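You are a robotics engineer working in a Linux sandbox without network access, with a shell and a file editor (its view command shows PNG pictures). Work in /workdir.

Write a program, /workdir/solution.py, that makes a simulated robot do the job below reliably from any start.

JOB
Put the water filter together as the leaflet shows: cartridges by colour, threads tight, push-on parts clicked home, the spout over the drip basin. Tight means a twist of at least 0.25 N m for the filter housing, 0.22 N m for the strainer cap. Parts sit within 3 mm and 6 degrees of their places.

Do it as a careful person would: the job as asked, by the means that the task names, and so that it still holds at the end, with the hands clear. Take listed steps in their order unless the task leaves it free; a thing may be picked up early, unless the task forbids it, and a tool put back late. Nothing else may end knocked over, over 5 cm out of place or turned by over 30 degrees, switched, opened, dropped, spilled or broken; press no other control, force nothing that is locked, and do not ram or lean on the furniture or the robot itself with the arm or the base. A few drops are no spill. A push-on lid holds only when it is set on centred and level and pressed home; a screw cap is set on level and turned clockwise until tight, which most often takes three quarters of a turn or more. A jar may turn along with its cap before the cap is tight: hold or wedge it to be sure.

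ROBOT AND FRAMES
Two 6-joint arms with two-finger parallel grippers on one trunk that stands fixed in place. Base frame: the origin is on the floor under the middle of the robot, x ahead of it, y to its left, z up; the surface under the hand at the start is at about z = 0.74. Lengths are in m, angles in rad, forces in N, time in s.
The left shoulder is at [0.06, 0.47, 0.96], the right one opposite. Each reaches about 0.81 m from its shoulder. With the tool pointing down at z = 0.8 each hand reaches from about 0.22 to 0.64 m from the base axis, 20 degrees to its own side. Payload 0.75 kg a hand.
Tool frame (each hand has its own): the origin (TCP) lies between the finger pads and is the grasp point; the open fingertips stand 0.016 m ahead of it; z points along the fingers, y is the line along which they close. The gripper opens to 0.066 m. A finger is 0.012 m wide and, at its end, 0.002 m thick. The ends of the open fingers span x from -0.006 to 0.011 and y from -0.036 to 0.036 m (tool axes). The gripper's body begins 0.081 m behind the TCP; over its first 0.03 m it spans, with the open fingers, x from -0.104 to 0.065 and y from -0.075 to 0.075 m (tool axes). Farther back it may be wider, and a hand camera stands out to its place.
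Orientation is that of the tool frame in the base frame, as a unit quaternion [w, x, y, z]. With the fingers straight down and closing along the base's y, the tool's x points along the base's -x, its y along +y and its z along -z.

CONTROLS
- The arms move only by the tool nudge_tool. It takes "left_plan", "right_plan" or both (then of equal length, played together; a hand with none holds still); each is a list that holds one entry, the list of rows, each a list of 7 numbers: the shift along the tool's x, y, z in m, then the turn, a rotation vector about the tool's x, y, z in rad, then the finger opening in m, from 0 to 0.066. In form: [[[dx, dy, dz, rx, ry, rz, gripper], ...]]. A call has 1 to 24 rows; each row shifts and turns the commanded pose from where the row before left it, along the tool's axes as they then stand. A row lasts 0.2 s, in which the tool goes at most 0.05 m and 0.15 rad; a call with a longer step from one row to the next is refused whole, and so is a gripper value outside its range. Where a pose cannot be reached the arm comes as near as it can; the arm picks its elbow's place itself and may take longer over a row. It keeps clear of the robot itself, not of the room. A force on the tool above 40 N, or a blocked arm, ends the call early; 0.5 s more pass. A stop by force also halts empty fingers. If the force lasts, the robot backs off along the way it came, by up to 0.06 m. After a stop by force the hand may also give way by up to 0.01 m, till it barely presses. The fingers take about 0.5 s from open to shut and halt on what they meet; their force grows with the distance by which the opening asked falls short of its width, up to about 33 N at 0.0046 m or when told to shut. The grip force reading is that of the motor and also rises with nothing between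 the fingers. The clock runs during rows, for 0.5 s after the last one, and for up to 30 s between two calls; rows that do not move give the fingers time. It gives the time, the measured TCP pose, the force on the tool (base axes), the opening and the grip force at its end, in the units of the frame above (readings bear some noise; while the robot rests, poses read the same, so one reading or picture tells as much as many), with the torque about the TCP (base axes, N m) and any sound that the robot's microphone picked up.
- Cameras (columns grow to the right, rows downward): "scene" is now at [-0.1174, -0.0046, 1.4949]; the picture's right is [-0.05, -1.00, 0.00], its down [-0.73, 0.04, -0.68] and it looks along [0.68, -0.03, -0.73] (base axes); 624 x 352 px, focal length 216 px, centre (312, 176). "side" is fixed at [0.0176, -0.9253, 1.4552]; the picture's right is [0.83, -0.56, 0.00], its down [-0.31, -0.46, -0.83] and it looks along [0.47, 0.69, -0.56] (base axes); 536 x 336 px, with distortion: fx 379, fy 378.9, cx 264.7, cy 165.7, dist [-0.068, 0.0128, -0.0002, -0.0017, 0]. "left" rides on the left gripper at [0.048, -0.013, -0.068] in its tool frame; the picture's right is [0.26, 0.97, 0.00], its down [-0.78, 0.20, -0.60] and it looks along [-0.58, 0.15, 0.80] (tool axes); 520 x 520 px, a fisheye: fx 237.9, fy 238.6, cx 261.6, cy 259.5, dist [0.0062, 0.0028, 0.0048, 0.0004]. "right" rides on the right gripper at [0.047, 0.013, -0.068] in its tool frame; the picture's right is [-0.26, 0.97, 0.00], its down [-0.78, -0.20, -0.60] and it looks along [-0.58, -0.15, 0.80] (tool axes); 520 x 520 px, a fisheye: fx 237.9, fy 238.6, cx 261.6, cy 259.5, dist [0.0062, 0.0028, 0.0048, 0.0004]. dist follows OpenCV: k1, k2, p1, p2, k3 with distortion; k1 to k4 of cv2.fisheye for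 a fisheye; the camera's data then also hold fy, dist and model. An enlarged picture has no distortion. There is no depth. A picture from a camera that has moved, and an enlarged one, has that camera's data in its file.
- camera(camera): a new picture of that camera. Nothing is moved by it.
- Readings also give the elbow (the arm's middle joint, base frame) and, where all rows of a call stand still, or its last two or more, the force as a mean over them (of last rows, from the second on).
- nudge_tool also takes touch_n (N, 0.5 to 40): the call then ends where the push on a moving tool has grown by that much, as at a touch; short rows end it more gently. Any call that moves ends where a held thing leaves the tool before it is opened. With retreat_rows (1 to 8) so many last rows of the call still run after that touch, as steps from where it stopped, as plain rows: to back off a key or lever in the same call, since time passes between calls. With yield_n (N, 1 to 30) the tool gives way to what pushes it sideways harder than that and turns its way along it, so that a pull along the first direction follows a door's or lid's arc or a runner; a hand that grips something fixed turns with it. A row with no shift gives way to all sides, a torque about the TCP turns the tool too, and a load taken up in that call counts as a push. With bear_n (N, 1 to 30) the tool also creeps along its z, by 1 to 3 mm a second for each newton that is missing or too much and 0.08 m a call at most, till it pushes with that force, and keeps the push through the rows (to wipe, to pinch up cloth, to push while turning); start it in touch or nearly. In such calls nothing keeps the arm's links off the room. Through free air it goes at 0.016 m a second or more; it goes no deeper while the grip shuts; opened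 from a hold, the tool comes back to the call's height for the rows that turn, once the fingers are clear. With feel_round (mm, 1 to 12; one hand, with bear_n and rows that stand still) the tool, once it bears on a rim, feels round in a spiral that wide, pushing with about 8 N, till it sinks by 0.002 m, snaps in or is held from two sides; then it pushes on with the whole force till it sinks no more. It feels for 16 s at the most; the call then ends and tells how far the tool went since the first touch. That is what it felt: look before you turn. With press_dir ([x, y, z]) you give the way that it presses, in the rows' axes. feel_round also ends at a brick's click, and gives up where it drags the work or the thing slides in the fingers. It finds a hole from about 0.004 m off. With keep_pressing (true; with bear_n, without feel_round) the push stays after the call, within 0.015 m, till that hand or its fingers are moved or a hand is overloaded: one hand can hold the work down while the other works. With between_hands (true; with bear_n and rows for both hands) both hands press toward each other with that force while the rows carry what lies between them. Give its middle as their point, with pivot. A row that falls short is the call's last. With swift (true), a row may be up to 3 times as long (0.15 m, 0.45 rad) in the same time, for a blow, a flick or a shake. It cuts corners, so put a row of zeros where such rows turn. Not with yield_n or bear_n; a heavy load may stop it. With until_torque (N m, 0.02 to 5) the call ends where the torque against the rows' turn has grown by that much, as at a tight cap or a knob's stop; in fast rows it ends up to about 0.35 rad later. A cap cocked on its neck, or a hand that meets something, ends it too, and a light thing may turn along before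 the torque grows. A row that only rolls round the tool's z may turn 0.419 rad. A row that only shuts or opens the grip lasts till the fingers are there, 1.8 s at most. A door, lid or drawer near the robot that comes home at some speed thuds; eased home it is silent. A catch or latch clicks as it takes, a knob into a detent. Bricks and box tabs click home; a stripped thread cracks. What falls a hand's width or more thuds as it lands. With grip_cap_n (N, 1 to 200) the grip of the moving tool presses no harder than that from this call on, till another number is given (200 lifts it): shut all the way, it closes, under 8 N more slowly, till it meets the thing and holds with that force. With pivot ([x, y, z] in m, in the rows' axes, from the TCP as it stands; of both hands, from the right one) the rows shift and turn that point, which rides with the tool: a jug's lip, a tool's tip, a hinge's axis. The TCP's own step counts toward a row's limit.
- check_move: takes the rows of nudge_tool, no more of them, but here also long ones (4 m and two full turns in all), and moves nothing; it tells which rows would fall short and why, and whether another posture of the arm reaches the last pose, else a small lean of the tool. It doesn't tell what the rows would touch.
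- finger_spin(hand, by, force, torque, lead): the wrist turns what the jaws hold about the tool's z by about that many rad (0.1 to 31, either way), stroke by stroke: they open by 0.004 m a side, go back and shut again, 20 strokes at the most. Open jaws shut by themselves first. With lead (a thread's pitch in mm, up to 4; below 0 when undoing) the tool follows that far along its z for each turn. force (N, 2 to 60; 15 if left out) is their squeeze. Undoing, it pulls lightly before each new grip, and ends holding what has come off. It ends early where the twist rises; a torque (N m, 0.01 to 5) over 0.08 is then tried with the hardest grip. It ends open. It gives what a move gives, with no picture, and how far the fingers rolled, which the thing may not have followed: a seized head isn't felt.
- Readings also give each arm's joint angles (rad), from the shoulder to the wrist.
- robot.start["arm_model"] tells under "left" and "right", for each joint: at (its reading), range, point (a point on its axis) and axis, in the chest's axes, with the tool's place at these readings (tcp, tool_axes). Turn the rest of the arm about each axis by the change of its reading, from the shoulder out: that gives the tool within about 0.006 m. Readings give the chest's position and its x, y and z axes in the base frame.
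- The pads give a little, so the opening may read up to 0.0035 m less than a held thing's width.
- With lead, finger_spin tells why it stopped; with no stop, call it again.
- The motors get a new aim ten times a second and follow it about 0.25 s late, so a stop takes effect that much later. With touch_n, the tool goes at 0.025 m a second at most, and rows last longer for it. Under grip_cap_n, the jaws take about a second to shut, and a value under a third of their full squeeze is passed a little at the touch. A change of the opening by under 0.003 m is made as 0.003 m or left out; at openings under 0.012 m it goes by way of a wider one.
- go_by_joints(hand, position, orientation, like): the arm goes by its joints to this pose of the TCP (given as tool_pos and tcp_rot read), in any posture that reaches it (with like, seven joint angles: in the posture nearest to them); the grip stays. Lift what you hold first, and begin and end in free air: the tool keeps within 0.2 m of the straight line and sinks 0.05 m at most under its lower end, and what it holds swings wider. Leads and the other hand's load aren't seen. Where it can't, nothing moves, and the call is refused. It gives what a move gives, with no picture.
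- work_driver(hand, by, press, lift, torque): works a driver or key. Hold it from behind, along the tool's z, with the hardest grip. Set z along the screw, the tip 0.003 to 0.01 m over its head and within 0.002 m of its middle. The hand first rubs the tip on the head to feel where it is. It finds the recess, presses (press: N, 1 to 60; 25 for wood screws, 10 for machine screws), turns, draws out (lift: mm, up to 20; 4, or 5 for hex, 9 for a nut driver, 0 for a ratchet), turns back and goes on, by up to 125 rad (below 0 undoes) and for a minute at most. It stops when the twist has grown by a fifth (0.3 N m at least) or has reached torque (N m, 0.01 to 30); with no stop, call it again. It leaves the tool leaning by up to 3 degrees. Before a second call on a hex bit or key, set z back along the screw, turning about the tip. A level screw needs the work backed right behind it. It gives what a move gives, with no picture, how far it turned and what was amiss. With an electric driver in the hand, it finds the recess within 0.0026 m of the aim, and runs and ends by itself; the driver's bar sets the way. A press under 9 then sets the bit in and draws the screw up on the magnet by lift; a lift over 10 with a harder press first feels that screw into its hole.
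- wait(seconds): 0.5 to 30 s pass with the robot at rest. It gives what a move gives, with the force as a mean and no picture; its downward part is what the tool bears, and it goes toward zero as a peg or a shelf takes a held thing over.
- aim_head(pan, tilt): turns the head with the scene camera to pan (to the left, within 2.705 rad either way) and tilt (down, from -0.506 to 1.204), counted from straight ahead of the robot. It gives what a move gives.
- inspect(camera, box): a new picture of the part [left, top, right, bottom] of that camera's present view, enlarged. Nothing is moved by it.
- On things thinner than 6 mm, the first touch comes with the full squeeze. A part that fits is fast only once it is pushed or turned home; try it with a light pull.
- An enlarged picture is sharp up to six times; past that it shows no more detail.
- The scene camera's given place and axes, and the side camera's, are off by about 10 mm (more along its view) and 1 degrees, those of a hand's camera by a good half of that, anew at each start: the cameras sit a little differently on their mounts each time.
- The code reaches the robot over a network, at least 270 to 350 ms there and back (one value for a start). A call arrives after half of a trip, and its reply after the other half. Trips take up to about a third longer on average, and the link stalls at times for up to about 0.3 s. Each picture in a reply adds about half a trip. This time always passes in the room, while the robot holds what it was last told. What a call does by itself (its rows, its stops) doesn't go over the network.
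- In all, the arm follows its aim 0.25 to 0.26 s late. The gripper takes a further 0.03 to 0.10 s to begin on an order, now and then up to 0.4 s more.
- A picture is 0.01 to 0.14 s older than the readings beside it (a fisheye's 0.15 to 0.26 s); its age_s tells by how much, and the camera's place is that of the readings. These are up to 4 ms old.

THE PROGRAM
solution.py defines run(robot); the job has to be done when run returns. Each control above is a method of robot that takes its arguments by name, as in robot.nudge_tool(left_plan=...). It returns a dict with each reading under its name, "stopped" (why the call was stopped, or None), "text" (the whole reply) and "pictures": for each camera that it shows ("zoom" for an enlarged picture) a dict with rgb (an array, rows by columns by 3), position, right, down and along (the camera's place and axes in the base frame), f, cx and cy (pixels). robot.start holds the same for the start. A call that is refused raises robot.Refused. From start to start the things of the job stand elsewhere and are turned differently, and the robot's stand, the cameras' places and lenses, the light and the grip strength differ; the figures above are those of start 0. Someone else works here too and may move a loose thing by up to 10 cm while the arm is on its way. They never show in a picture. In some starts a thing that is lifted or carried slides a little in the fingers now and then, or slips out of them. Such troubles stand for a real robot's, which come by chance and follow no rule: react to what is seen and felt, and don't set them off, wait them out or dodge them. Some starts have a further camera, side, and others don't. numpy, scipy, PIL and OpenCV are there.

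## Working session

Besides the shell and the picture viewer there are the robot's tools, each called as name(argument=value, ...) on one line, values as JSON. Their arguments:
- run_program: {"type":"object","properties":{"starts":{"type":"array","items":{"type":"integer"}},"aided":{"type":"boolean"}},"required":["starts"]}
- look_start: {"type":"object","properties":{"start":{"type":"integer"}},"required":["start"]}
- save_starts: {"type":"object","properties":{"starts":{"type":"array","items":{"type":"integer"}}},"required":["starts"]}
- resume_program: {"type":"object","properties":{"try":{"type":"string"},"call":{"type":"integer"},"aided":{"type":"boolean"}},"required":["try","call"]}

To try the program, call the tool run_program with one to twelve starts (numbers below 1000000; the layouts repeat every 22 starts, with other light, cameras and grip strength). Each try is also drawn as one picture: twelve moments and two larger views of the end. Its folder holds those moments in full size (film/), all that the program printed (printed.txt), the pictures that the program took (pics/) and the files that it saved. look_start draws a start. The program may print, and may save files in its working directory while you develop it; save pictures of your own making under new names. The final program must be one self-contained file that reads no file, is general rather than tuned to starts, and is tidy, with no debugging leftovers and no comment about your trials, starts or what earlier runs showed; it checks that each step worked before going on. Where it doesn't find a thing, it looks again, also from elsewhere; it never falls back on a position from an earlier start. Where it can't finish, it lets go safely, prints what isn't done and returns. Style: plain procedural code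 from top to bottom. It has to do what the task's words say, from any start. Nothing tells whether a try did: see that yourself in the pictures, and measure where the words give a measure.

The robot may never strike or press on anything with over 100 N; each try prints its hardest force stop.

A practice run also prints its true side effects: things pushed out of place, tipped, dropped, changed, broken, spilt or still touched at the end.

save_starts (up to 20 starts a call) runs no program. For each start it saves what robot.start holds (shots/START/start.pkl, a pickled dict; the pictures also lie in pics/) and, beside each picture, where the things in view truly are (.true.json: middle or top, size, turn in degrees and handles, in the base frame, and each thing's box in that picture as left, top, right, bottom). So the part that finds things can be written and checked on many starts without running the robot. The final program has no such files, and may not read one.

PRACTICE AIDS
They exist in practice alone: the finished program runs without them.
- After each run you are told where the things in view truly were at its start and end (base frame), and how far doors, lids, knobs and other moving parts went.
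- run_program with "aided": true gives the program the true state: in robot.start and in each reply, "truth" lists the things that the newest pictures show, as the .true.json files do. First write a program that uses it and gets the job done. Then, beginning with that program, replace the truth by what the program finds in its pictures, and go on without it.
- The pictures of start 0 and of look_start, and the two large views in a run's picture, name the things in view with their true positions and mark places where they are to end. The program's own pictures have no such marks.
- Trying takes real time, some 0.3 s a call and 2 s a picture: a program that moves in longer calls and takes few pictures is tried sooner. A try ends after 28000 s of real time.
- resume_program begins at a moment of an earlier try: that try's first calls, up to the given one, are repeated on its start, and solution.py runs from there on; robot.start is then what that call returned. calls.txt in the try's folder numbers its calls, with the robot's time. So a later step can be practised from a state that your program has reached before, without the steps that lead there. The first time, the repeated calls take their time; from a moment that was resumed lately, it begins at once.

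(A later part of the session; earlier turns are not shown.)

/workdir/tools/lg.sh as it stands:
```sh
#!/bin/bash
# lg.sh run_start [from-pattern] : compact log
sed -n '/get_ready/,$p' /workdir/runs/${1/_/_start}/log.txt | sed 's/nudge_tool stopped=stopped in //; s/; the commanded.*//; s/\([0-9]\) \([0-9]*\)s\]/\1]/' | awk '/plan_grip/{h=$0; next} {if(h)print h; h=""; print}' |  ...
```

run_program(starts=[88,90,91,92,94,98,102,104], aided=true)

```text
start 88: the program ran to its end; ended at 1124 s after 517 calls; force stops 0; side effects: wf housing1 is still touched; picture: runs/024_start88/film.png
truly, at the start (base frame, m): seal ring middle [0.36, -0.266, 0.759], turned -89.0 degrees; sediment cartridge middle [0.466, 0.286, 0.784], turned -164.0 degrees; seal ring middle [0.362, -0.344, 0.759], turned -89.0 degrees; carbon cartridge middle [0.547, 0.435, 0.784], turned -25.0 degrees; seal ring middle [0.363, -0.422, 0.759], turned -89.0 degrees; membrane cartridge middle [0.427, 0.216, 0.784], turned 93.0 degrees; gauze strainer middle [0.359, -0.028, 0.756], turned 110.0 degrees; drip basin middle [0.522, -0.328, 0.75], turned 51.0 degrees; drip grid middle [0.55, -0.577, 0.75], turned -49.0 degrees; filter housing middle [0.668, 0.228, 0.769], turned 2.0 degrees; filter housing middle [0.801, 0.436, 0.769], turned 69.0 degrees; filter housing middle [0.375, 0.097, 0.769], turned -141.0 degrees; strainer cap middle [0.384, 0.298, 0.754], turned 160.0 degrees; inlet elbow middle [0.557, 0.224, 0.75], turned -24.0 degrees; tap knob middle [0.69, -0.135, 0.751], turned 136.0 degrees; swan-neck spout middle [0.672, -0.402, 0.835], turned -2.0 degrees
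truly, at the end (base frame, m): seal ring middle [0.568, 0.064, 0.776], turned -5.0 degrees; sediment cartridge middle [0.568, 0.065, 0.833], turned -144.0 degrees; seal ring middle [0.566, -0.02, 0.776], turned -19.0 degrees; carbon cartridge middle [0.566, -0.02, 0.833], turned 54.0 degrees; seal ring middle [0.563, -0.105, 0.776], turned -28.0 degrees; membrane cartridge middle [0.563, -0.105, 0.833], turned -28.0 degrees; gauze strainer middle [0.359, -0.028, 0.756], turned 110.0 degrees; drip basin middle [0.522, -0.328, 0.75], turned 51.0 degrees; drip grid middle [0.55, -0.577, 0.75], turned -49.0 degrees; filter housing middle [0.568, 0.065, 0.843], turned 161.0 degrees; filter housing middle [0.324, 0.076, 0.797], turned 132.0 degrees; filter housing middle [0.565, -0.02, 0.843], turned 177.0 degrees; strainer cap middle [0.384, 0.298, 0.754], turned 160.0 degrees; inlet elbow middle [0.557, 0.224, 0.75], turned -24.0 degrees; tap knob middle [0.69, -0.135, 0.751], turned 136.0 degrees; swan-neck spout middle [0.672, -0.402, 0.835], turned -2.0 degrees
CRASH                    ~^^^^^^^^^^
  File "solution.py", line 1552, in see_grip
    guesses += [T for _, T in search(unexplained(classify(balanced(views[0])), others), solids, ways, places, np.inf)[:5]]
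                              ~~~~~~^^^^^^^^^^^^^^^^^^^^^^^^^^^^^^^^^^^^^^^^^^^^^^^^^^^^^^^^^^^^^^^^^^^^^^^^^^^^^^^^^
  File "solution.py", line 938, in search
    likely = shifts[np.argsort(-agreement(view, [column[few] for column in pattern[:3]] + [np.ones(24)], shifts))[:20]]
                                                 ~~~~~~^^^^^
IndexError: index 0 is out of bounds for axis 0 with size 0

start 90: the program ran to its end; ended at 2649 s after 1312 calls; force stops 1, the hardest at 40 N; side effects: wf grid is still touched; picture: runs/024_start90/film.png
truly, at the start (base frame, m): seal ring middle [0.466, -0.36, 0.759], turned -83.0 degrees; sediment cartridge middle [0.461, 0.169, 0.784], turned -165.0 degrees; seal ring middle [0.475, -0.438, 0.759], turned -83.0 degrees; carbon cartridge middle [0.615, 0.352, 0.784], turned -97.0 degrees; seal ring middle [0.484, -0.515, 0.759], turned -83.0 degrees; membrane cartridge middle [0.625, 0.15, 0.784], turned -110.0 degrees; gauze strainer middle [0.471, 0.23, 0.756], turned -125.0 degrees; drip basin middle [0.601, -0.4, 0.75], turned -106.0 degrees; drip grid middle [0.48, -0.678, 0.75], turned 153.0 degrees; filter housing middle [0.751, 0.396, 0.769], turned 178.0 degrees; filter housing middle [0.299, 0.174, 0.769], turned -35.0 degrees; filter housing middle [0.727, 0.275, 0.769], turned -53.0 degrees; strainer cap middle [0.39, 0.044, 0.754], turned 128.0 degrees; inlet elbow middle [0.719, 0.178, 0.75], turned 98.0 degrees; tap knob middle [0.32, -0.372, 0.751], turned 108.0 degrees; swan-neck spout middle [0.698, -0.408, 0.835], turned -2.0 degrees
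truly, at the end (base frame, m): seal ring middle [0.562, -0.063, 0.776], turned -13.0 degrees; sediment cartridge middle [0.563, 0.022, 0.833], turned -124.0 degrees; seal ring middle [0.563, -0.148, 0.776], turned -60.0 degrees; carbon cartridge middle [0.563, -0.063, 0.833], turned 174.0 degrees; seal ring middle [0.563, 0.022, 0.776], turned -72.0 degrees; membrane cartridge middle [0.563, -0.148, 0.833], turned -179.0 degrees; drip basin middle [0.494, -0.244, 0.784], turned 180.0 degrees; drip grid middle [0.492, -0.24, 0.817], turned 180.0 degrees; filter housing middle [0.563, -0.148, 0.843], turned -31.0 degrees; filter housing middle [0.563, -0.063, 0.843], turned 145.0 degrees; filter housing middle [0.563, 0.022, 0.843], turned -174.0 degrees; strainer cap middle [0.477, -0.038, 0.797], turned 97.0 degrees; inlet elbow middle [0.477, 0.047, 0.792], turned -92.0 degrees; tap knob middle [0.477, -0.148, 0.785], turned 48.0 degrees; swan-neck spout middle [0.698, -0.408, 0.835], turned -2.0 degrees; water filter base middle [0.529, -0.11, 0.774], turned -90.0 degrees
CRASH , None] + ticks), others)
               ~~~~^^^^^^^^^^^^^^^^^^^^^^^^^^^^^^^^^^^^^^^^^^^^^^^^^^^^^^^^^^^^^^^^^^^^^^^^^^^^^^
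  File "solution.py", line 978, in spot
    for score, T in search(unexplained(view, others), solids, ways, places):
                    ~~~~~~^^^^^^^^^^^^^^^^^^^^^^^^^^^^^^^^^^^^^^^^^^^^^^^^^
  File "solution.py", line 938, in search
    likely = shifts[np.argsort(-agreement(view, [column[few] for column in pattern[:3]] + [np.ones(24)], shifts))[:20]]
                                                 ~~~~~~^^^^^
IndexError: index 0 is out of bounds for axis 0 with size 0

start 91: the program ran to its end; ended at 1651 s after 813 calls; force stops 2, the hardest at 40 N; side effects: none; picture: runs/024_start91/film.png
truly, at the start (base frame, m): seal ring middle [0.411, -0.27, 0.759], turned -76.0 degrees; sediment cartridge middle [0.55, 0.274, 0.784], turned 157.0 degrees; seal ring middle [0.43, -0.346, 0.759], turned -76.0 degrees; carbon cartridge middle [0.625, 0.35, 0.784], turned -113.0 degrees; seal ring middle [0.448, -0.422, 0.759], turned -76.0 degrees; membrane cartridge middle [0.439, 0.263, 0.784], turned -28.0 degrees; gauze strainer middle [0.516, 0.335, 0.756], turned -102.0 degrees; drip basin middle [0.593, -0.346, 0.75], turned -97.0 degrees; drip grid middle [0.592, -0.249, 0.75], turned -71.0 degrees; filter housing middle [0.334, 0.231, 0.769], turned -104.0 degrees; filter housing middle [0.489, 0.454, 0.769], turned -82.0 degrees; filter housing middle [0.396, 0.402, 0.769], turned -107.0 degrees; strainer cap middle [0.389, -0.059, 0.754], turned 96.0 degrees; inlet elbow middle [0.685, 0.413, 0.75], turned -56.0 degrees; tap knob middle [0.734, -0.447, 0.751], turned 155.0 degrees; swan-neck spout middle [0.689, -0.336, 0.835], turned 9.0 degrees
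truly, at the end (base frame, m): seal ring middle [0.536, -0.056, 0.776], turned -18.0 degrees; sediment cartridge middle [0.551, 0.028, 0.833], turned 136.0 degrees; seal ring middle [0.519, -0.14, 0.776], turned -26.0 degrees; carbon cartridge middle [0.535, -0.056, 0.833], turned -143.0 degrees; seal ring middle [0.551, 0.027, 0.776], turned 73.0 degrees; membrane cartridge middle [0.52, -0.139, 0.833], turned 72.0 degrees; gauze strainer middle [0.516, 0.335, 0.756], turned -102.0 degrees; drip basin middle [0.593, -0.346, 0.75], turned -97.0 degrees; drip grid middle [0.592, -0.249, 0.75], turned -71.0 degrees; filter housing middle [0.535, -0.056, 0.843], turned 140.0 degrees; filter housing middle [0.551, 0.028, 0.843], turned 104.0 degrees; filter housing middle [0.52, -0.139, 0.851], turned 12.0 degrees; strainer cap middle [0.389, -0.059, 0.754], turned 96.0 degrees; inlet elbow middle [0.685, 0.413, 0.75], turned -56.0 degrees; tap knob middle [0.734, -0.447, 0.751], turned 155.0 degrees; swan-neck spout middle [0.689, -0.336, 0.835], turned 9.0 degrees
Not done: housing, gauze, cap, knob, elbow, basin, grid, spout

start 92: the program ran to its end; ended at 1820 s after 892 calls; force stops 0; side effects: none; picture: runs/024_start92/film.png
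truly, at the start (base frame, m): seal ring middle [0.439, -0.321, 0.759], turned -82.0 degrees; sediment cartridge middle [0.57, 0.278, 0.784], turned -72.0 degrees; seal ring middle [0.45, -0.398, 0.759], turned -82.0 degrees; carbon cartridge middle [0.52, 0.416, 0.784], turned -36.0 degrees; seal ring middle [0.46, -0.475, 0.759], turned -82.0 degrees; membrane cartridge middle [0.505, 0.322, 0.784], turned 68.0 degrees; gauze strainer middle [0.476, 0.48, 0.756], turned 62.0 degrees; drip basin middle [0.56, -0.3, 0.75], turned -73.0 degrees; drip grid middle [0.621, -0.47, 0.75], turned 43.0 degrees; filter housing middle [0.366, 0.008, 0.769], turned 18.0 degrees; filter housing middle [0.723, 0.356, 0.769], turned -72.0 degrees; filter housing middle [0.293, 0.096, 0.769], turned 157.0 degrees; strainer cap middle [0.323, 0.301, 0.754], turned 135.0 degrees; inlet elbow middle [0.583, 0.212, 0.75], turned 50.0 degrees; tap knob middle [0.308, -0.177, 0.751], turned -136.0 degrees; swan-neck spout middle [0.759, -0.325, 0.835], turned -24.0 degrees
truly, at the end (base frame, m): seal ring middle [0.563, -0.053, 0.776], turned -20.0 degrees; sediment cartridge middle [0.568, 0.115, 0.833], turned -93.0 degrees; seal ring middle [0.568, 0.116, 0.776], turned -2.0 degrees; carbon cartridge middle [0.566, 0.031, 0.833], turned -111.0 degrees; seal ring middle [0.566, 0.03, 0.776], turned 93.0 degrees; membrane cartridge middle [0.563, -0.053, 0.833], turned -42.0 degrees; drip basin middle [0.56, -0.3, 0.75], turned -73.0 degrees; drip grid middle [0.621, -0.47, 0.75], turned 43.0 degrees; filter housing middle [0.568, 0.116, 0.844], turned -134.0 degrees; filter housing middle [0.563, -0.054, 0.843], turned -137.0 degrees; filter housing middle [0.566, 0.031,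 0.843], turned -142.0 degrees; strainer cap middle [0.48, 0.059, 0.798], turned -126.0 degrees; inlet elbow middle [0.499, 0.13, 0.784], turned 1.0 degrees; tap knob middle [0.477, -0.051, 0.785], turned -77.0 degrees; swan-neck spout middle [0.759, -0.325, 0.835], turned -24.0 degrees; simmer ring middle [0.31, 0.88, 0.756], turned -90.0 degrees
Not done: elbow, basin, grid, spout

start 94: the program ran to its end; ended at 2320 s after 1176 calls; force stops 0; side effects: none; picture: runs/024_start94/film.png
truly, at the start (base frame, m): seal ring middle [0.473, -0.275, 0.759], turned -91.0 degrees; sediment cartridge middle [0.549, 0.289, 0.784], turned 108.0 degrees; seal ring middle [0.471, -0.353, 0.759], turned -91.0 degrees; carbon cartridge middle [0.532, 0.364, 0.784], turned -103.0 degrees; seal ring middle [0.47, -0.431, 0.759], turned -91.0 degrees; membrane cartridge middle [0.629, 0.214, 0.784], turned 50.0 degrees; gauze strainer middle [0.606, 0.365, 0.756], turned 164.0 degrees; drip basin middle [0.57, -0.332, 0.75], turned 144.0 degrees; drip grid middle [0.294, -0.163, 0.75], turned -165.0 degrees; filter housing middle [0.42, 0.311, 0.769], turned -92.0 degrees; filter housing middle [0.785, 0.453, 0.769], turned 114.0 degrees; filter housing middle [0.528, 0.509, 0.769], turned -114.0 degrees; strainer cap middle [0.39, 0.05, 0.754], turned 36.0 degrees; inlet elbow middle [0.646, 0.308, 0.75], turned -107.0 degrees; tap knob middle [0.305, -0.301, 0.751], turned 117.0 degrees; swan-neck spout middle [0.677, -0.288, 0.835], turned -2.0 degrees
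truly, at the end (base frame, m): seal ring middle [0.56, 0.033, 0.776], turned -20.0 degrees; sediment cartridge middle [0.559, 0.117, 0.833], turned 109.0 degrees; seal ring middle [0.56, -0.053, 0.776], turned -17.0 degrees; carbon cartridge middle [0.559, 0.031, 0.833], turned -92.0 degrees; seal ring middle [0.559, 0.115, 0.776], turned -45.0 degrees; membrane cartridge middle [0.559, -0.053, 0.833], turned -30.0 degrees; gauze strainer middle [0.275, 0.183, 0.756], turned 114.0 degrees; drip basin middle [0.57, -0.332, 0.75], turned 144.0 degrees; drip grid middle [0.294, -0.163, 0.75], turned -165.0 degrees; filter housing middle [0.559, 0.031, 0.843], turned 124.0 degrees; filter housing middle [0.56, -0.054, 0.843], turned -175.0 degrees; filter housing middle [0.559, 0.116, 0.843], turned 125.0 degrees; strainer cap middle [0.39, 0.05, 0.754], turned 36.0 degrees; inlet elbow middle [0.646, 0.308, 0.75], turned -107.0 degrees; tap knob middle [0.305, -0.301, 0.751], turned 117.0 degrees; swan-neck spout middle [0.677, -0.288, 0.835], turned -2.0 degrees
Not done: gauze, cap, knob, elbow, basin, grid, spout

start 98: the program ran to its end; ended at 1534 s after 675 calls; force stops 0; side effects: none; picture: runs/024_start98/film.png
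truly, at the start (base frame, m): seal ring middle [0.386, -0.369, 0.759], turned -117.0 degrees; sediment cartridge middle [0.5, 0.208, 0.784], turned -52.0 degrees; seal ring middle [0.351, -0.438, 0.759], turned -117.0 degrees; carbon cartridge middle [0.373, 0.284, 0.784], turned -43.0 degrees; seal ring middle [0.316, -0.508, 0.759], turned -117.0 degrees; membrane cartridge middle [0.604, 0.13, 0.784], turned -4.0 degrees; gauze strainer middle [0.447, 0.123, 0.756], turned 38.0 degrees; drip basin middle [0.721, -0.565, 0.75], turned 147.0 degrees; drip grid middle [0.534, -0.395, 0.75], turned 26.0 degrees; filter housing middle [0.389, 0.396, 0.769], turned 110.0 degrees; filter housing middle [0.633, 0.243, 0.769], turned 13.0 degrees; filter housing middle [0.718, 0.383, 0.769], turned 13.0 degrees; strainer cap middle [0.541, 0.353, 0.754], turned -72.0 degrees; inlet elbow middle [0.376, 0.196, 0.75], turned 71.0 degrees; tap knob middle [0.571, -0.629, 0.751], turned 37.0 degrees; swan-neck spout middle [0.663, -0.44, 0.835], turned -13.0 degrees
truly, at the end (base frame, m): seal ring middle [0.563, 0.016, 0.776], turned -23.0 degrees; sediment cartridge middle [0.562, 0.016, 0.833], turned 15.0 degrees; seal ring middle [0.561, -0.069, 0.776], turned -17.0 degrees; carbon cartridge middle [0.562, -0.069, 0.833], turned -104.0 degrees; seal ring middle [0.56, -0.155, 0.776], turned 154.0 degrees; membrane cartridge middle [0.561, -0.154, 0.833], turned -76.0 degrees; gauze strainer middle [0.447, 0.123, 0.756], turned 38.0 degrees; drip basin middle [0.721, -0.565, 0.75], turned 147.0 degrees; drip grid middle [0.534, -0.395, 0.75], turned 26.0 degrees; filter housing middle [0.562, -0.07, 0.843], turned 150.0 degrees; filter housing middle [0.562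, 0.015, 0.843], turned 9.0 degrees; filter housing middle [0.561, -0.155, 0.843], turned -103.0 degrees; strainer cap middle [0.541, 0.353, 0.754], turned -72.0 degrees; inlet elbow middle [0.376, 0.196, 0.75], turned 71.0 degrees; tap knob middle [0.571, -0.629, 0.751], turned 37.0 degrees; swan-neck spout middle [0.663, -0.44, 0.835], turned -13.0 degrees
Not done: housing, gauze, cap, knob, elbow, basin, grid, spout

start 102: the program ran to its end; ended at 1992 s after 979 calls; force stops 0; side effects: wf basin is still touched; wf basin does not stay where it was left; picture: runs/024_start102/film.png
truly, at the start (base frame, m): seal ring middle [0.39, -0.217, 0.759], turned -115.0 degrees; sediment cartridge middle [0.492, 0.43, 0.784], turned -74.0 degrees; seal ring middle [0.357, -0.287, 0.759], turned -115.0 degrees; carbon cartridge middle [0.628, 0.452, 0.784], turned -82.0 degrees; seal ring middle [0.323, -0.358, 0.759], turned -115.0 degrees; membrane cartridge middle [0.545, 0.299, 0.784], turned -121.0 degrees; gauze strainer middle [0.623, 0.373, 0.756], turned -11.0 degrees; drip basin middle [0.562, -0.334, 0.75], turned 84.0 degrees; drip grid middle [0.51, -0.414, 0.75], turned 106.0 degrees; filter housing middle [0.383, 0.424, 0.769], turned -139.0 degrees; filter housing middle [0.537, 0.553, 0.769], turned -97.0 degrees; filter housing middle [0.72, 0.423, 0.769], turned -63.0 degrees; strainer cap middle [0.402, 0.046, 0.754], turned 112.0 degrees; inlet elbow middle [0.302, 0.061, 0.75], turned -177.0 degrees; tap knob middle [0.747, -0.258, 0.751], turned 45.0 degrees; swan-neck spout middle [0.67, -0.278, 0.835], turned 0.0 degrees
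truly, at the end (base frame, m): seal ring middle [0.562, 0.078, 0.776], turned -52.0 degrees; sediment cartridge middle [0.564, 0.164, 0.833], turned -104.0 degrees; seal ring middle [0.563, 0.163, 0.776], turned -7.0 degrees; carbon cartridge middle [0.563, 0.079, 0.833], turned -122.0 degrees; seal ring middle [0.562, -0.006, 0.776], turned 150.0 degrees; membrane cartridge middle [0.562, -0.006, 0.833], turned -101.0 degrees; gauze strainer middle [0.493, 0.081, 0.782], turned -54.0 degrees; drip basin middle [0.489, -0.099, 0.803], turned 89.0 degrees; drip grid middle [0.51, -0.414, 0.75], turned 106.0 degrees; filter housing middle [0.563, 0.163, 0.843], turned 94.0 degrees; filter housing middle [0.562, 0.078, 0.843], turned 158.0 degrees; filter housing middle [0.561, -0.007, 0.843], turned 147.0 degrees; strainer cap middle [0.476, 0.104, 0.797], turned 122.0 degrees; inlet elbow middle [0.477, 0.189, 0.792], turned -94.0 degrees; tap knob middle [0.475, -0.006, 0.785], turned 4.0 degrees; swan-neck spout middle [0.336, -0.017, 0.75], turned 92.0 degrees
CRASH , None] + ticks), others)
               ~~~~^^^^^^^^^^^^^^^^^^^^^^^^^^^^^^^^^^^^^^^^^^^^^^^^^^^^^^^^^^^^^^^^^^^^^^^^^^^^^^
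  File "solution.py", line 978, in spot
    for score, T in search(unexplained(view, others), solids, ways, places):
                    ~~~~~~^^^^^^^^^^^^^^^^^^^^^^^^^^^^^^^^^^^^^^^^^^^^^^^^^
  File "solution.py", line 938, in search
    likely = shifts[np.argsort(-agreement(view, [column[few] for column in pattern[:3]] + [np.ones(24)], shifts))[:20]]
                                                 ~~~~~~^^^^^
IndexError: index 0 is out of bounds for axis 0 with size 0

start 104: the program ran to its end; ended at 2423 s after 1144 calls; force stops 1, the hardest at 40 N; side effects: none; picture: runs/024_start104/film.png
truly, at the start (base frame, m): seal ring middle [0.475, -0.377, 0.759], turned -90.0 degrees; sediment cartridge middle [0.304, 0.051, 0.784], turned 172.0 degrees; seal ring middle [0.475, -0.455, 0.759], turned -90.0 degrees; carbon cartridge middle [0.318, 0.16, 0.784], turned -46.0 degrees; seal ring middle [0.475, -0.533, 0.759], turned -90.0 degrees; membrane cartridge middle [0.501, 0.145, 0.784], turned -13.0 degrees; gauze strainer middle [0.416, 0.098, 0.756], turned 52.0 degrees; drip basin middle [0.62, -0.46, 0.75], turned 88.0 degrees; drip grid middle [0.682, -0.591, 0.75], turned 69.0 degrees; filter housing middle [0.607, 0.119, 0.769], turned -14.0 degrees; filter housing middle [0.778, 0.293, 0.769], turned -35.0 degrees; filter housing middle [0.527, 0.382, 0.769], turned 80.0 degrees; strainer cap middle [0.351, 0.266, 0.754], turned -82.0 degrees; inlet elbow middle [0.537, 0.271, 0.75], turned -27.0 degrees; tap knob middle [0.401, -0.389, 0.751], turned 11.0 degrees; swan-neck spout middle [0.752, -0.387, 0.835], turned 9.0 degrees
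truly, at the end (base frame, m): seal ring middle [0.563, 0.006, 0.776], turned -7.0 degrees; sediment cartridge middle [0.561, 0.006, 0.833], turned -97.0 degrees; seal ring middle [0.563, -0.164, 0.776], turned -48.0 degrees; carbon cartridge middle [0.561, -0.079, 0.833], turned -87.0 degrees; seal ring middle [0.563, -0.079, 0.776], turned -83.0 degrees; membrane cartridge middle [0.561, -0.164, 0.833], turned -85.0 degrees; gauze strainer middle [0.476, -0.054, 0.79], turned 10.0 degrees; drip basin middle [0.492, -0.259, 0.784], turned 90.0 degrees; drip grid middle [0.493, -0.258, 0.795], turned 90.0 degrees; filter housing middle [0.562, 0.006, 0.843], turned 137.0 degrees; filter housing middle [0.561, -0.164, 0.843], turned -126.0 degrees; filter housing middle [0.562, -0.079, 0.843], turned 154.0 degrees; strainer cap middle [0.476, -0.054, 0.797], turned -22.0 degrees; inlet elbow middle [0.476, 0.031, 0.792], turned -90.0 degrees; tap knob middle [0.475, -0.164, 0.785], turned 101.0 degrees; swan-neck spout middle [0.569, -0.302, 0.854], turned -14.0 degrees
CRASH , None] + ticks), others)
               ~~~~^^^^^^^^^^^^^^^^^^^^^^^^^^^^^^^^^^^^^^^^^^^^^^^^^^^^^^^^^^^^^^^^^^^^^^^^^^^^^^
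  File "solution.py", line 978, in spot
    for score, T in search(unexplained(view, others), solids, ways, places):
                    ~~~~~~^^^^^^^^^^^^^^^^^^^^^^^^^^^^^^^^^^^^^^^^^^^^^^^^^
  File "solution.py", line 938, in search
    likely = shifts[np.argsort(-agreement(view, [column[few] for column in pattern[:3]] + [np.ones(24)], shifts))[:20]]
                                                 ~~~~~~^^^^^
IndexError: index 0 is out of bounds for axis 0 with size 0
```

```bash
cd /workdir; for s in 88 90 91 92 94 98 102 104; do echo $s $(wc -l < runs/024_start$s/log.txt) $(tail -1 runs/024_start$s/log.txt); grep "mount_part" runs/024_start$s/log.txt | awk '{printf "%s:%s ", $4, $2}' | tr -d 's]' | cut -c1-260; echo; done; for k in ring sediment carbon membrane housing gauze cap knob elbow basin grid spout; do echo -n "$k: "; for s in 88 90 91 92 94 98 102 104; do grep " $k " runs/024_start$s/lowerlog.txt | awk '{printf "%d ", $6+0.5}'; echo -n "| "; done; echo; done
```

```text
88 117 end [517] 1123s cpu 148
ring:240 ring:291 ring:380 ediment:439 carbon:484 membrane:580 houing:796 houing:1042 eaiet_part(robot,:not 2173,:"olution.py", 

90 209 end [1312] 2648s cpu 286
ring:184 ring:232 ring:272 ediment:383 carbon:483 membrane:589 houing:867 houing:1324 houing:1580 gauze:1627 cap:1834 knob:1903 elbow:2573 bain:2623 eaiet_part(robot,:not 2173,:"olution.py", 

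91 88 end [813] 1650s cpu 116
ring:291 ring:359 ring:404 ediment:454 carbon:508 membrane:571 houing:771 houing:995 houing:1642 

92 135 end [892] 1820s cpu 191
ring:236 ring:349 ring:401 ediment:451 carbon:493 membrane:543 houing:763 houing:1027 houing:1296 gauze:1341 cap:1506 knob:1567 elbow:1813 

94 186 end [1176] 2320s cpu 193
ring:238 ring:295 ring:342 ediment:390 carbon:447 membrane:538 houing:794 houing:1043 houing:1252 gauze:2313 

98 83 end [675] 1534s cpu 254
ring:185 ring:234 ring:293 ediment:477 carbon:570 membrane:685 houing:936 houing:1217 houing:1526 

102 192 end [979] 1990s cpu 194
ring:321 ring:430 ring:508 ediment:559 carbon:597 membrane:637 houing:852 houing:1033 houing:1375 gauze:1504 cap:1674 knob:1813 elbow:1956 eaiet_part(robot,:not 2173,:"olution.py", 

104 173 end [1144] 2421s cpu 273
ring:191 ring:243 ring:286 ediment:429 carbon:482 membrane:607 houing:1224 houing:1499 houing:1733 gauze:1776 cap:1988 knob:2050 elbow:2235 bain:2300 grid:2333 eaiet_part(robot,:not 2177,:"olution.py", 

ring: 0 2 | 2 5 3 | 2 14 4 3 | 1 3 | 1 1 2 | 2 2 14 2 | 1 15 1 | 16 3 5 3 | 
sediment: 18 1 | 1 | 1 | 1 | 0 | 1 | 1 | 0 | 
carbon: 1 | 18 1 | 18 0 | 1 | 19 1 | 0 | 1 | 2 | 
membrane: 1 | 1 | 18 0 | 1 | 0 | 0 | 1 | 18 0 | 
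housing: 2 0 | 3 3 5 5 3 2 0 | 0 1 0 | 0 2 0 | 0 2 1 | 0 1 0 | 1 2 7 4 4 5 3 1 | 0 1 2 | 
gauze: | 3 | | 3 | | | 20 8 | 4 | 
cap: | 6 1 | | 1 | | | 1 | 6 0 | 
knob: | 12 1 | | 0 | | | 11 0 | 1 | 
elbow: | 16 16 16 15 16 15 15 15 15 16 16 15 16 14 16 15 16 14 15 16 16 16 16 16 16 16 16 16 14 14 16 16 15 15 1 | | 17 17 17 17 17 1 | | | 16 15 16 1 | 14 1 | 
basin: | 0 | | | | | | 0 | 
grid: | | | | | | | 0 | 
spout: | | | | | | | 0 | 
```

```bash
cd /workdir; tools/lg.sh 024_88 150 | grep -v "^  \|seated True\|mount_part" | head -70
```

```text
[51] get_ready True =====
[51] plan_grip ring (366 -265 759) right w58 0/-62 via (270 -60 742) c9.2
[58] take True gap 27.5 true 360 -268 798 t0 y-90
[69] put_down (271 -60 742)
[69] plan_grip ring (271 -60 742) left w58 22/-21 via None c2.6
[82] push 4 F (-4 9 10) moved (0.1 0.0 -0.1)
[84] take True gap 27.5 true 270 -61 778 t0 y-54
[95] lower 23/-1 c3 -0.1 of 15 (-0.7 4.0 21.1)(0.3 0.2 18.5)(0.4 -0.4 -0.1) 
[100] plan_grip ring (368 -345 759) right w58 30/-50 via None c3.9
[110] take True gap 27.4 true 362 -345 800 t0 y-87
[122] lower 29/-1 c3 2.2 of 15 (-0.9 3.1 21.3)(-1.3 -0.4 18.0)(-0.0 -0.3 2.2) 
[127] plan_grip ring (369 -425 761) right w58 15/-44 via None c2.5
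[135] take True gap 27.8 true 364 -423 798 t0 y-90
[141] slide HELD BACK (-1.4 0.4 -2.6)
[141] still_held LOST
[150] survey 4s ring(566 -97 790)t20
[150] find_again ring (566 -97 790)t20
[150] plan_grip ring (566 -97 790)t20 right w58 18/-18 via None c3.0
[158] push 4 F (-5 -4 4) moved (-1.8 -1.7 -5.4)
[161] slide HELD BACK (0.5 1.5 2.6)
[161] still_held LOST
[161] take False gap 23.5 true 560 -106 776 t0 y-26
[169] survey 3s ring(566 -103 776)
[169] find_again ring (566 -103 776)
[172] plan_grip sediment (470 291 783) left w35 22/-35 via None c1.0
[188] lower 21/-1 c3 18.1 of 20 (-0.9 5.2 32.8)(0.2 -0.5 28.1)(2.9 -0.1 18.1) true 561 63 851 t2 y-143
[195] lower 22/0 c4 0.9 of 20 (-0.6 3.0 34.6)(-0.5 0.6 29.1)(2.7 0.1 0.9) 
[200] plan_grip carbon (551 440 784) left w36 44/-96 via None c3.8
[217] lower 45/23 c3 0.6 of 20 (-0.3 4.1 32.5)(-0.3 0.2 26.8)(1.5 0.1 0.6) 
[222] plan_grip membrane (431 219 784) left w36 0/105 via (270 -0 784) c6.4 7s
[241] put_down (271 -2 784)
[241] plan_grip membrane (271 -2 784) right w36 22/34 via None c0.4
[263] lower 22/2 c6 0.9 of 20 (-1.1 2.4 34.7)(-2.5 0.4 26.6)(2.2 0.5 0.9) 
[268] plan_grip housing (378 99 770)t89 right w38 29/-23 via None c5.6
[287] lower 60/-42 c3 1.5 of 2 (-0.1 3.6 17.5)(-1.8 -0.3 7.5)(-0.4 -2.9 1.5) 
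[292] widest_swing right w38 n11 44/45..44/-42
[371] screwed_down 8.4 after 88:22 87:13 88:9 88:16 88:16 88:13 87:15 87:12 87:12 87:12 88:13 87:10 44!:-39 1!:-20 base (0.3 1.1) -0.1 true 560 -19 84
[371] plan_grip housing (672 233 770)t90 left w55 17/-9 via (330 90 769)t90 c11.2
[394] put_down (330 88 769)t90
[394] plan_grip housing (330 88 769)t90 left w38 45/-88 via None c4.2
[411] see_grip (5.2 -0.3 6.0)(0.2 0.1 -0.4)
[417] lower 45/19 c7 -0.0 of 2 (-0.8 3.9 19.0)(-2.5 0.5 8.8)(-0.9 0.9 -0.0) 
[422] widest_swing left w38 n15 45/61..45/-59
[485] screwed_down 8.4 after 120:8 120:20 120:11 120:13 120:15 120:12 120:18 119:10 120:13 34!:-53 7!:-62 base (5.3 1.6) -1.7 true 568 65 843 t0 y161
[485] plan_grip housing (806 442 770)t90 NONE
[497] locate False (779 441 770)t90 -> (725 486 769)t90
[497] draw housing left 45/11 w0 (-40 0) (806 442 770)t90 true 801 436 769 t90 y69 -> (725 486 769)t90 true 723 481 768 t90 y-177
[497] plan_grip housing (725 486 769)t90 left w38 30/-19 via None c13.2 7s
[513] see_grip (-27.0 2.8 -19.6)(-2.0 54.1 3.6)
[513] see_base HIDDEN
[513] line_up NONE
Traceback (most recent call last):
IndexError: index 0 is out of bounds for axis 0 with size 0

end [517] 1123s cpu 148
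```

```bash
cd /workdir; cat tools/held.py; cat tools/seq2.py; cat tools/moves.py; cat exp/devlog.py | head -80
```

```text
import pickle,sys,numpy as np
from scipy.spatial.transform import Rotation
# held.py RUN name from to : truth of the nearest such thing in the tool frame, printed when it changes
C=pickle.load(open('/workdir/runs/'+sys.argv[1].replace('_','_start')+'/calls.pkl','rb')); last=None
for c in C:
    r=c['reply']
    if int(sys.argv[3])<=c['n']<=int(sys.argv[4]) and c['name']=='nudge_tool':
        h='left' if 'left_plan' in c['kw'] else 'right'; p=np.array(r[h+'_tool_pos']); R=Rotation.from_quat(np.roll(r[h+'_tcp_rot'],-1)).as_matrix()
        ts=[t for t in r.get('truth') or [] if sys.argv[2] in t['name']]
        if not ts: continue
        t=min(ts,key=lambda t:np.linalg.norm(t['centre']-p)); loc=R.T@(t['centre']-p)*1e3
        now=np.array([*loc,r[h+'_finger_gap']*1e3,t['tilt']])
        if last is None or abs(now-last).max()>2.5: print(c['n'],h[0],'r%d'%len(c['kw'][h+'_plan'][0]),'z%d'%(p[2]*1e3),'in tool',np.round(loc),'gap %.1f F%.0f tilt %d'%(now[3],r[h+'_grasp_force'],t['tilt']),r['stopped'] or ''); last=now
exec(open('/workdir/tools/dev.py').read())
C=pickle.load(open(folder(sys.argv[1])+'/calls.pkl','rb'))
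for h in SIDE: ARMS[h]={}
prev=None
for i,c in enumerate(C):
    if int(sys.argv[2])<=c['n']<=int(sys.argv[3]) and c['name']=='nudge_tool':
        h='left' if 'left_plan' in c['kw'] else 'right'; r=c['reply']; rows=np.array(c['kw'][h+'_plan'][0]); note_readings(r); a=ARMS[h]; aim=C[i+1]['aim'][h]
        f=lambda v,k=1e3,d=1:' '.join(('%%5.%df'%d)%x for x in np.ravel(v)*k)
        if prev is not None: print(c['n'],'r%d'%len(rows),'t%.1f'%(r['clock']-prev[3]),'cmd',f((chain(h,aim)[0]-chain(h,prev[0])[0])[:3,3]),'got',f((a['read']-prev[2])[:3,3]),'|daim',f(aim-prev[0]),'|dq',f(a['angles']-prev[1]),'|F',f(a['wrench'][:3],1,0))
        prev=aim,a['angles'],a['read'],r['clock']
import pickle,sys,numpy as np
# moves.py RUN name : when things of that name were seen to have moved (aided runs)
C=pickle.load(open('/workdir/runs/'+sys.argv[1].replace('_','_start')+'/calls.pkl','rb'))
seen=[]
for c in C:
    for t in c['reply'].get('truth') or []:
        if sys.argv[2] in t['name']:
            p=np.array(t['centre'])
            near=[s for s in seen if np.linalg.norm(s[0]-p)<float(sys.argv[3] if len(sys.argv)>3 else 0.004)]
            if near: near[0][2]=c['n']
            elif p[2]<0.775 or len(sys.argv)>4: seen.append([p,c['n'],c['n'],t['tilt'],t['yaw']])
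for s in seen: print(np.round(s[0]*1e3).astype(int),'calls',s[1],s[2],'t%d y%d'%(s[3],s[4]))
# ---- development only: logging
import pickle, time, os, traceback
np.set_printoptions(precision=4, suppress=True, linewidth=220)
CALLS, DEV = [], {}
LOG = open('log.txt', 'w', buffering=1)
FITLOG = open('fitlog.txt', 'w', buffering=1)
FITFILE = open('fits.pkl', 'wb')
def say(*a): print(*a, file=LOG)
class Logged:
    def __init__(self, robot):
        self.robot, self.start, self.Refused, self.n, self.clock = robot, robot.start, robot.Refused, 0, 0
        self.truth = robot.start.get('truth')
    def __getattr__(self, name):
        f = getattr(self.robot, name)
        def call(**kw):
            try: r = f(**kw)
            except self.Refused as e:
                say('   [%d]' % self.n, name, 'REFUSED', str(e)[:200]); raise
            self.n += 1
            if r.get('truth') is not None: self.truth = r['truth']
            if 'clock' in r: self.clock = r['clock']
            for c, p in (r.get('pictures') or {}).items(): p['tag'] = '%03d_%s' % (self.n, c)
            CALLS.append(dict(n=self.n, name=name, kw=kw, reply={k: v for k, v in r.items() if k != 'pictures'}, aim={h: ARMS[h].get('aim') for h in ARMS}, way={h: ARMS[h]['way'].copy() for h in ARMS}))
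            stop = str(r.get('stopped') or '')
            if (stop and 'torque grew' not in stop) or r.get('heard') or 'out of reach' in r.get('text', ''):
                say('   [%d]' % self.n, name, 'stopped=%s' % stop[:90] if stop else '', 'heard=%s' % r.get('heard') if r.get('heard') else '', 'OUT OF REACH' if 'out of reach' in r.get('text', '') else '')
            return r
        return call
def dump(name='calls.pkl', what=None):
    pickle.dump(CALLS if what is None else what, open(name, 'wb'))
_make_view = make_view
def make_view(picture): return dict(_make_view(picture), tag=picture.get('tag'))
_fit = fit
def fit(views, solids, others, centre, freedom, reach=12, rounds=3):
    r = _fit(views, solids, others, centre, freedom, reach, rounds)
    DEV['lastfit'] = r
    if 'tool' in views[0] and DEV.get('fits'):
        k = DEV['k'] = DEV.get('k', -1) + 1
        import sys
        pickle.dump(dict(n=DEV['robot'].n, views=[{a: b for a, b in v.items() if a not in ('image', 'fits', 'usable')} for v in views], solids=solids, others=others, centre=centre, freedom=freedom, reach=reach, result=r), FITFILE); FITFILE.flush()
        print('fit %d call %d %s/%s: %d solids share %.2f n %.0f' % (k, DEV['robot'].n, sys._getframe(2).f_code.co_name, sys._getframe(1).f_code.co_name, len(solids), r[1], r[2]), 'move', mm(apply(r[0], centre) - centre), np.round(turn_vector(r[0][:3, :3]) / DEG, 1), file=FITLOG)
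    return r
def mm(v): return np.round(np.asarray(v) * 1e3, 1)
def checkpoint(robot):
    slim = lambda lens: {k: v for k, v in lens.items() if k not in ('fits', 'image')}
    dump('ck_%d.pkl' % robot.n, ({h: dict(a, lens=slim(a['lens'])) for h, a in ARMS.items()}, dict(ROOM, scene_lens=slim(ROOM['scene_lens'])), robot.n, HEARD)); dump()
def restore(robot, path):
    arms, room, robot.n, heard = pickle.load(open(path, 'rb')); ARMS.update(arms); ROOM.update(room); HEARD.update(heard)
NAMES={'seal ring':'ring','sediment cartridge':'sediment','carbon cartridge':'carbon','membrane cartridge':'membrane','gauze strainer':'gauze','drip basin':'basin','drip grid':'grid','filter housing':'housing','strainer cap':'cap','inlet elbow':'elbow','tap knob':'knob','swan-neck spout':'spout'}
```

```bash
cd /workdir; python3 tools/held.py 024_88 housing 485 517; python3 tools/seq2.py 024_88 489 496 | cut -c1-175; tools/lg.sh 024_90 140 | sed -n '/housing/,$p' | grep -v "^  \|seated True\|mount_part" | awk '!/lower .* of 15/ || (c++<5)' | head -90
```

```text
486 l r22 z855 in tool [ 22.  25. 101.] gap 66.0 F0 tilt 90 
489 l r3 z845 in tool [61. 83. 46.] gap 18.1 F0 tilt 90 
490 l r6 z820 in tool [62. 86. 10.] gap 18.1 F0 tilt 90 
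492 l r15 z808 in tool [34. 77. 22.] gap 18.1 F0 tilt 90 
494 l r6 z831 in tool [49. 78. 40.] gap 18.1 F0 tilt 90 
495 l r6 z873 in tool [52. 76. 95.] gap 66.0 F0 tilt 90 
498 l r20 z822 in tool [59.  1. 71.] gap 66.0 F0 tilt 90 
501 l r3 z804 in tool [57. -4. 53.] gap 56.0 F0 tilt 90 
502 l r6 z775 in tool [58. -2. 17.] gap 56.0 F0 tilt 90 
506 l r2 z776 in tool [55. -2. 17.] gap 36.7 F30 tilt 90 
508 l r24 z1091 in tool [56.  1. 19.] gap 36.7 F30 tilt 56 
509 l r24 z1013 in tool [58.  3. 22.] gap 36.5 F29 tilt 3 
515 l r24 z859 in tool [55.  2. 25.] gap 36.4 F29 tilt 51 
516 l r7 z838 in tool [59.  2. -3.] gap 37.1 F30 tilt 61 
490 r6 t2.1 cmd  24.7   3.5 -23.5 got  25.2   0.5 -25.0 |daim  11.9 174.5 -266.0 -64.5  79.2  80.0 |dq   8.6 179.6 -272.8 -68.1  80.2  86.4 |F   -18     2     2
491 r3 t1.5 cmd  -0.0   3.0   0.6 got   0.5   2.5   0.9 |daim   3.5   0.0  -3.4   0.0   6.9  -5.4 |dq   2.9   4.6 -14.1  -2.7  13.7  -0.5 |F   -18     3     3
492 r15 t3.8 cmd -43.4  -6.5  -6.2 got -43.0   2.0 -13.1 |daim -20.0 -205.5 429.2 169.9 -191.7 -199.4 |dq  -7.2 -192.0 430.9 172.7 -208.1 -203.9 |F    14    -2    -2
493 r2 t1.4 cmd   0.0   0.0   0.0 got  -0.1   0.0   0.1 |daim   0.0   0.0   0.0   0.0   0.0   0.0 |dq  -0.0  -0.6   0.8   0.2  -0.2  -0.3 |F    13    -2    -3
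494 r6 t2.2 cmd   0.9   0.2  31.0 got  -0.8  -1.2  23.4 |daim   1.7 -52.4  -1.0 -47.5  32.3  53.7 |dq  -0.4 -43.4  -1.5 -60.8  42.7  64.1 |F    10    -3    -4
495 r6 t2.0 cmd -39.3  -5.0  36.3 got -35.8  -2.3  41.5 |daim -20.0 -192.8 236.3  62.3 -29.5 -80.8 |dq -16.4 -194.1 229.2  67.9 -25.9 -83.3 |F    12    -2    -3
[134] survey 11s housingNone
[140] survey 12s housingNone
[144] find_again housing (764 396 769)t89
[144] plan_grip sediment (459 169 784) left w35 30/-42 via None c1.7
[164] lower 30/2 c6 0.8 of 20 (0.2 3.0 35.2)(-1.2 0.3 27.3)(1.2 -0.1 0.8) 
[169] plan_grip carbon (616 351 784) left w36 7/2 via (330 -30 784) c6.6 7s
[188] put_down (328 -33 784)
[188] plan_grip carbon (328 -33 784) right w35 22/21 via None c0.6
[205] lower 22/0 c3 17.6 of 20 (-1.9 5.5 35.6)(-2.4 -0.4 26.2)(1.5 0.0 17.6) true 561 -69 850 t1 y172
[212] lower 22/1 c4 1.3 of 20 (-0.6 3.6 33.7)(-0.9 -0.0 27.4)(3.2 -0.3 1.3) 
[217] plan_grip membrane (625 148 784) left w36 22/0 via (330 -30 784) c6.6 6s
[241] put_down (333 -33 784)
[241] plan_grip membrane (333 -33 784) right w35 14/1 via None c0.1
[260] lower 15/7 c3 0.6 of 20 (-1.1 2.9 35.0)(-1.3 -0.5 27.9)(0.2 0.0 0.6) 
[265] plan_grip housing (297 174 768)t90 left w38 30/-165 via None c5.5
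[291] lower 60/16 c6 3.1 of 2 (-2.1 2.1 17.7)(-1.2 0.5 9.9)(-0.6 -0.2 3.1) true 561 -70 852 t1 y150
[300] lower 60/17 c7 3.1 of 2 (-1.7 4.9 17.3)(-1.7 0.8 9.7)(-0.5 -1.1 3.1) true 560 -70 852 t0 y150
[306] lower 60/16 c4 4.9 of 2 (1.0 4.0 20.3)(-0.3 0.0 10.9)(3.3 0.4 4.9) true 565 -73 854 t1 y149
[312] lower 60/17 c4 5.1 of 2 (-0.4 3.8 20.4)(-1.4 -0.3 10.6)(3.4 -1.2 5.1) true 564 -74 854 t1 y149
[318] lower 60/16 c4 2.5 of 2 (-0.6 5.0 20.2)(-0.8 0.8 12.5)(-0.5 1.9 2.5) 
[323] widest_swing right w38 n15 44/59..45/-61
[394] screwed_down 8.4 after 120:1 120:11 120:13 119:14 120:5 120:15 119:14 119:11 119:11 120:14 82!:-81 1!:-44 base (1.7 0.3) -0.4 true 561
[394] plan_grip housing (728 274 769)t90 left w55 29/1 via (330 -60 769)t90 c12.2
[417] put_down (331 -61 769)t90
[417] plan_grip housing (331 -61 769)t90 right w38 37/86 via None c4.6
[441] lower 52/-24 c6 1.9 of 2 (-1.4 2.6 16.7)(-1.9 0.4 7.9)(0.4 -0.6 1.9) 
[446] widest_swing left w38 n11 44/41..45/-46
[566] see_base (-4.4 -0.4 0.1) (-0.2 0.1 2.0)
[571] see_base (1.5 6.5 -0.3) (-0.1 -0.2 -1.1)
[610] screwed_down 8.8 after 87:13 88:16 87:12 88:10 87:9 88:12 88:14 88:18 88:14 88:6 45:3 88:14 87:10 87:14 88:10 88:17 87:11 88:15 88:12 
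[610] plan_grip housing (764 396 769)t89 left w55 24/-15 via (330 -60 769)t90 c13.0
[613] locate False (764 396 769)t89 -> (748 395 769)t89
[613] take False gap 65.5 true 751 396 769 t90 y178
[613] plan_grip housing (748 395 769)t89 left w55 37/3 via (270 60 805) c11.6 6s
[634] put_down (273 60 805)
[634] plan_grip housing (273 60 805) right w38 14/1 via None c1.0
[657] lower 15/-5 c3 0.1 of 2 (-2.3 2.2 16.2)(-2.4 -0.4 9.7)(-0.4 -0.6 0.1) 
[662] widest_swing right w38 n13 15/53..14/-50
[731] screwed_down 7.8 after 103:13 103:16 102:15 103:16 102:13 103:14 102:15 103:10 103:12 103:12 54!:-15 8!:-24 base (2.7 6.9) -0.0 true 5
[731] plan_grip gauze (469 229 757) left w16 22/40 via None c1.3
[750] lower 22/0 c6 2.9 of 22 (-0.4 2.3 37.8)(-1.3 0.6 30.0)(1.5 -0.7 2.9) 
[755] plan_grip cap (388 43 754) right w35 15/2 via None c0.1
[776] lower 15/-6 c6 6.3 of 7 (-0.8 3.6 22.3)(-2.0 0.1 13.1)(1.8 -0.0 6.3) true 478 -37 809 t5 y110
[780] see_grip (-0.1 -0.2 0.0)(-0.3 6.2 0.1)
[785] lower 20/-7 c7 0.9 of 7 (-0.9 3.0 22.0)(-1.5 0.2 14.4)(-0.3 0.3 0.9) 
[790] widest_swing right w35 n12 22/21..22/-74
[865] screwed_down 5.3 after 95:11 95:15 95:12 94:17 95:16 94:12 94:12 94:15 94:11 93:14 94:15 45!:-25 14!:-20 base (5.4 7.2) 0.0 true 477 -
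[865] plan_grip knob (315 -374 751) right w32 14/89 via None c0.8
[879] lower 15/10 c3 12.1 of 13 (-0.8 2.6 27.4)(-1.7 -0.7 19.9)(0.4 -1.2 12.1) true 478 -148 798 t0 y47
[889] lower 14/11 c7 0.5 of 13 (-0.4 3.0 27.1)(-1.9 0.5 19.4)(0.6 0.1 0.5) 
[894] pressing_pose right 14/0
[901] push 20 F (0 -1 22) moved (-0.3 -0.4 -1.4)
[903] press_home True true 477 -148 785 t0 y48
[903] plan_grip elbow (707 178 758) left w30 45/25 via None c8.3
[909] locate False (707 178 758) -> (713 181 752)t96
[909] take False gap 65.9 true 719 178 750 t96 y98
[909] plan_grip elbow (713 181 752)t96 NONE
[921] locate True (693 190 750)t96 -> (680 193 750)t96
[921] draw elbow left 45/-21 w48 (-38 14) (713 181 752)t96 true 719 178 750 t96 y98 -> (680 193 750)t96 true 683 190 750 t96 y92
[921] plan_grip elbow (680 193 750)t96 left w30 38/27 via (360 -0 751)t96 c24.4
[941] put_down (360 -1 751)t96
[941] plan_grip elbow (360 -1 751)t96 left w30 21/104 via None c14.2
[956] see_grip (1.6 0.2 1.4)(-2.1 1.6 -3.1)
[961] lower 76/-47 c6 15.7 of 15 (3.2 2.1 30.0)(1.0 1.9 21.3)(1.4 1.6 15.7) true 475 41 808 t2 y1
[967] lower 76/-47 c4 15.6 of 15 (4.2 3.3 29.9)(2.2 2.6 21.7)(2.0 2.4 15.6) true 476 42 808 t2 y1
[973] lower 76/-47 c4 15.5 of 15 (2.5 4.5 29.1)(1.2 3.6 22.1)(1.4 3.3 15.5) true 477 42 808 t1 y2
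[979] lower 76/-47 c4 15.3 of 15 (3.9 3.9 29.5)(2.0 3.4 21.2)(2.2 3.0 15.3) true 477 41 808 t1 y2
[985] lower 76/-47 c4 15.5 of 15 (4.1 5.5 30.3)(3.0 2.7 22.5)(3.0 2.5 15.5) true 476 40 808 t1 y2
[1133] put_down (355 2 751)t96
[1133] plan_grip elbow (355 2 751)t96 left w30 36/-79 via None c11.6 6s
[1148] see_grip (-0.0 0.3 1.6)(-2.4 -1.2 -2.8)
[1255] widest_swing left w19 n12 22/50..22/-44
[1268] pressing_pose left 14/1
[1275] push 20 F (4 -5 20) moved (0.0 0.1 -1.7)
[1277] press_home True true 477 47 792 t0 y-92
[1277] plan_grip basin (596 -404 750) right w58 7/66 via None c0.2
[1295] lower 7/-24 c6 0.1 of 4 (-0.6 4.3 17.6)(-1.1 -0.6 10.6)(0.1 -0.8 0.1) 
[1300] plan_grip grid (475 -682 750) right w12 0/70 via None c0.5
Traceback (most recent call last):
IndexError: index 0 is out of bounds for axis 0 with size 0

end [1312] 2648s cpu 286
```

```bash
cd /workdir; tools/lg.sh 024_91 330 | tail -22 | grep -v "mount_part" ; echo; tools/lg.sh 024_98 330 | tail -9;  echo; tools/lg.sh 024_90 400 | grep "^.610. screwed"
```

```text
[401] lower 45/-24 c3 0.6 of 2 (-1.2 4.0 15.4)(-1.7 0.2 9.9)(-0.5 0.3 0.6) 
[406] seated True (-0.7 0.8 0.8) t0.1 turn 60 true 560 114 852 t0 y120 bias (0.3 -0.2 0.4)
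[406] widest_swing left w38 n8 15/30..15/-33
[508] screwed_down 8.1 after 63:10 63:12 63:11 63:14 63:15 63:13 63:12 63:19 63:13 63:13 63:12 63:15 63:12 63:14 63:12 63:9 63:20 7!:-54 5!:-63 base (0.7 -0.4) -0.3 true 560 114 843 t0 y114
[508] plan_grip housing (406 402 770)t90 left w38 37/94 via None c5.8
[533] lower 53/-14 c7 0.3 of 2 (-1.1 2.5 18.8)(-2.6 -0.8 7.5)(3.4 -1.3 0.3) 
[538] seated True (-1.1 1.1 0.3) t0.4 turn 60 true 560 -56 852 t0 y120 bias (0.4 -0.5 -0.2)
[538] widest_swing right w38 n13 44/53..45/-51
   [563] row 15 (right hand): the held thing left the tool
   [594] row 10 (right hand): the held thing left the tool
   [600] row 11 (right hand): the held thing left the tool
   [623] row 13 (right hand): the held thing left the tool
   [633] row 6 (right hand): the force on the tool passed its limit at 40 N (the reading  
[634] slide HELD BACK (-13.8 20.1 -37.8)
[636] see_base (-9.8 -18.9 0.9) (-0.1 0.2 -3.8)
[724] see_base (-6.5 -12.4 0.8) (0.1 0.1 -2.9)
   [809] row 6 (right hand): the force on the tool passed its limit at 40 N (the reading  
[810] slide HELD BACK (-9.5 14.3 -37.5)
[810] screw_tight FAILED 103:12 104:11 104:11 104:14 104:17 104:8 104:9 104:9 104:6 80:-3 72:11 104:8 104:9 105:10 104:-15 104:9 104:11 104:15 104:24 104:17 104:13 104:18 104:20 104:19 105:18 104:16 104:18 104:18 105:11 105:21 104:23 105:15 104:19 104:22 104:19 104:15 105:13 104:18 104:22 104:21 104:16 104:21 104:20 104:14 105:8
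end [813] 1650s cpu 116

[565] lower 44/25 c6 0.2 of 2 (-1.9 1.9 15.3)(-1.8 1.4 7.6)(0.4 -0.8 0.2) 
[570] seated True (-0.5 -0.7 0.0) t0.1 turn -70 true 561 -155 852 t0 y-103 bias (0.5 1.3 1.3)
[570] widest_swing right w38 n15 15/60..14/-59
[635] screwed_down 6.9 after 119:11 119:12 119:17 120:15 120:15 119:14 120:11 120:12 120:11 34!:-59 2!:-20 base (1.0 0.9) -0.3 true 561 -155 843 t0 y-103
[654] screwed_down 6.7 after 11!:-63 2!:-21 base (1.2 1.1) -0.3 true 561 -155 843 t0 y-104
[673] screwed_down 6.6 after 12!:-62 1!:-22 base (1.1 1.1) -0.3 true 561 -155 843 t0 y-103
[673] screw_tight FAILED 
[673] mount_part housing False =====
end [675] 1534s cpu 254

[610] screwed_down 8.8 after 87:13 88:16 87:12 88:10 87:9 88:12 88:14 88:18 88:14 88:6 45:3 88:14 87:10 87:14 88:10 88:17 87:11 88:15 88:12 31:21 88:19 88:15 88:9 88:15 88:15 88:13 76!:-101 1!:-34 base (0.5 7.8) -0.3 true 561 21 843 t0 y-174
```

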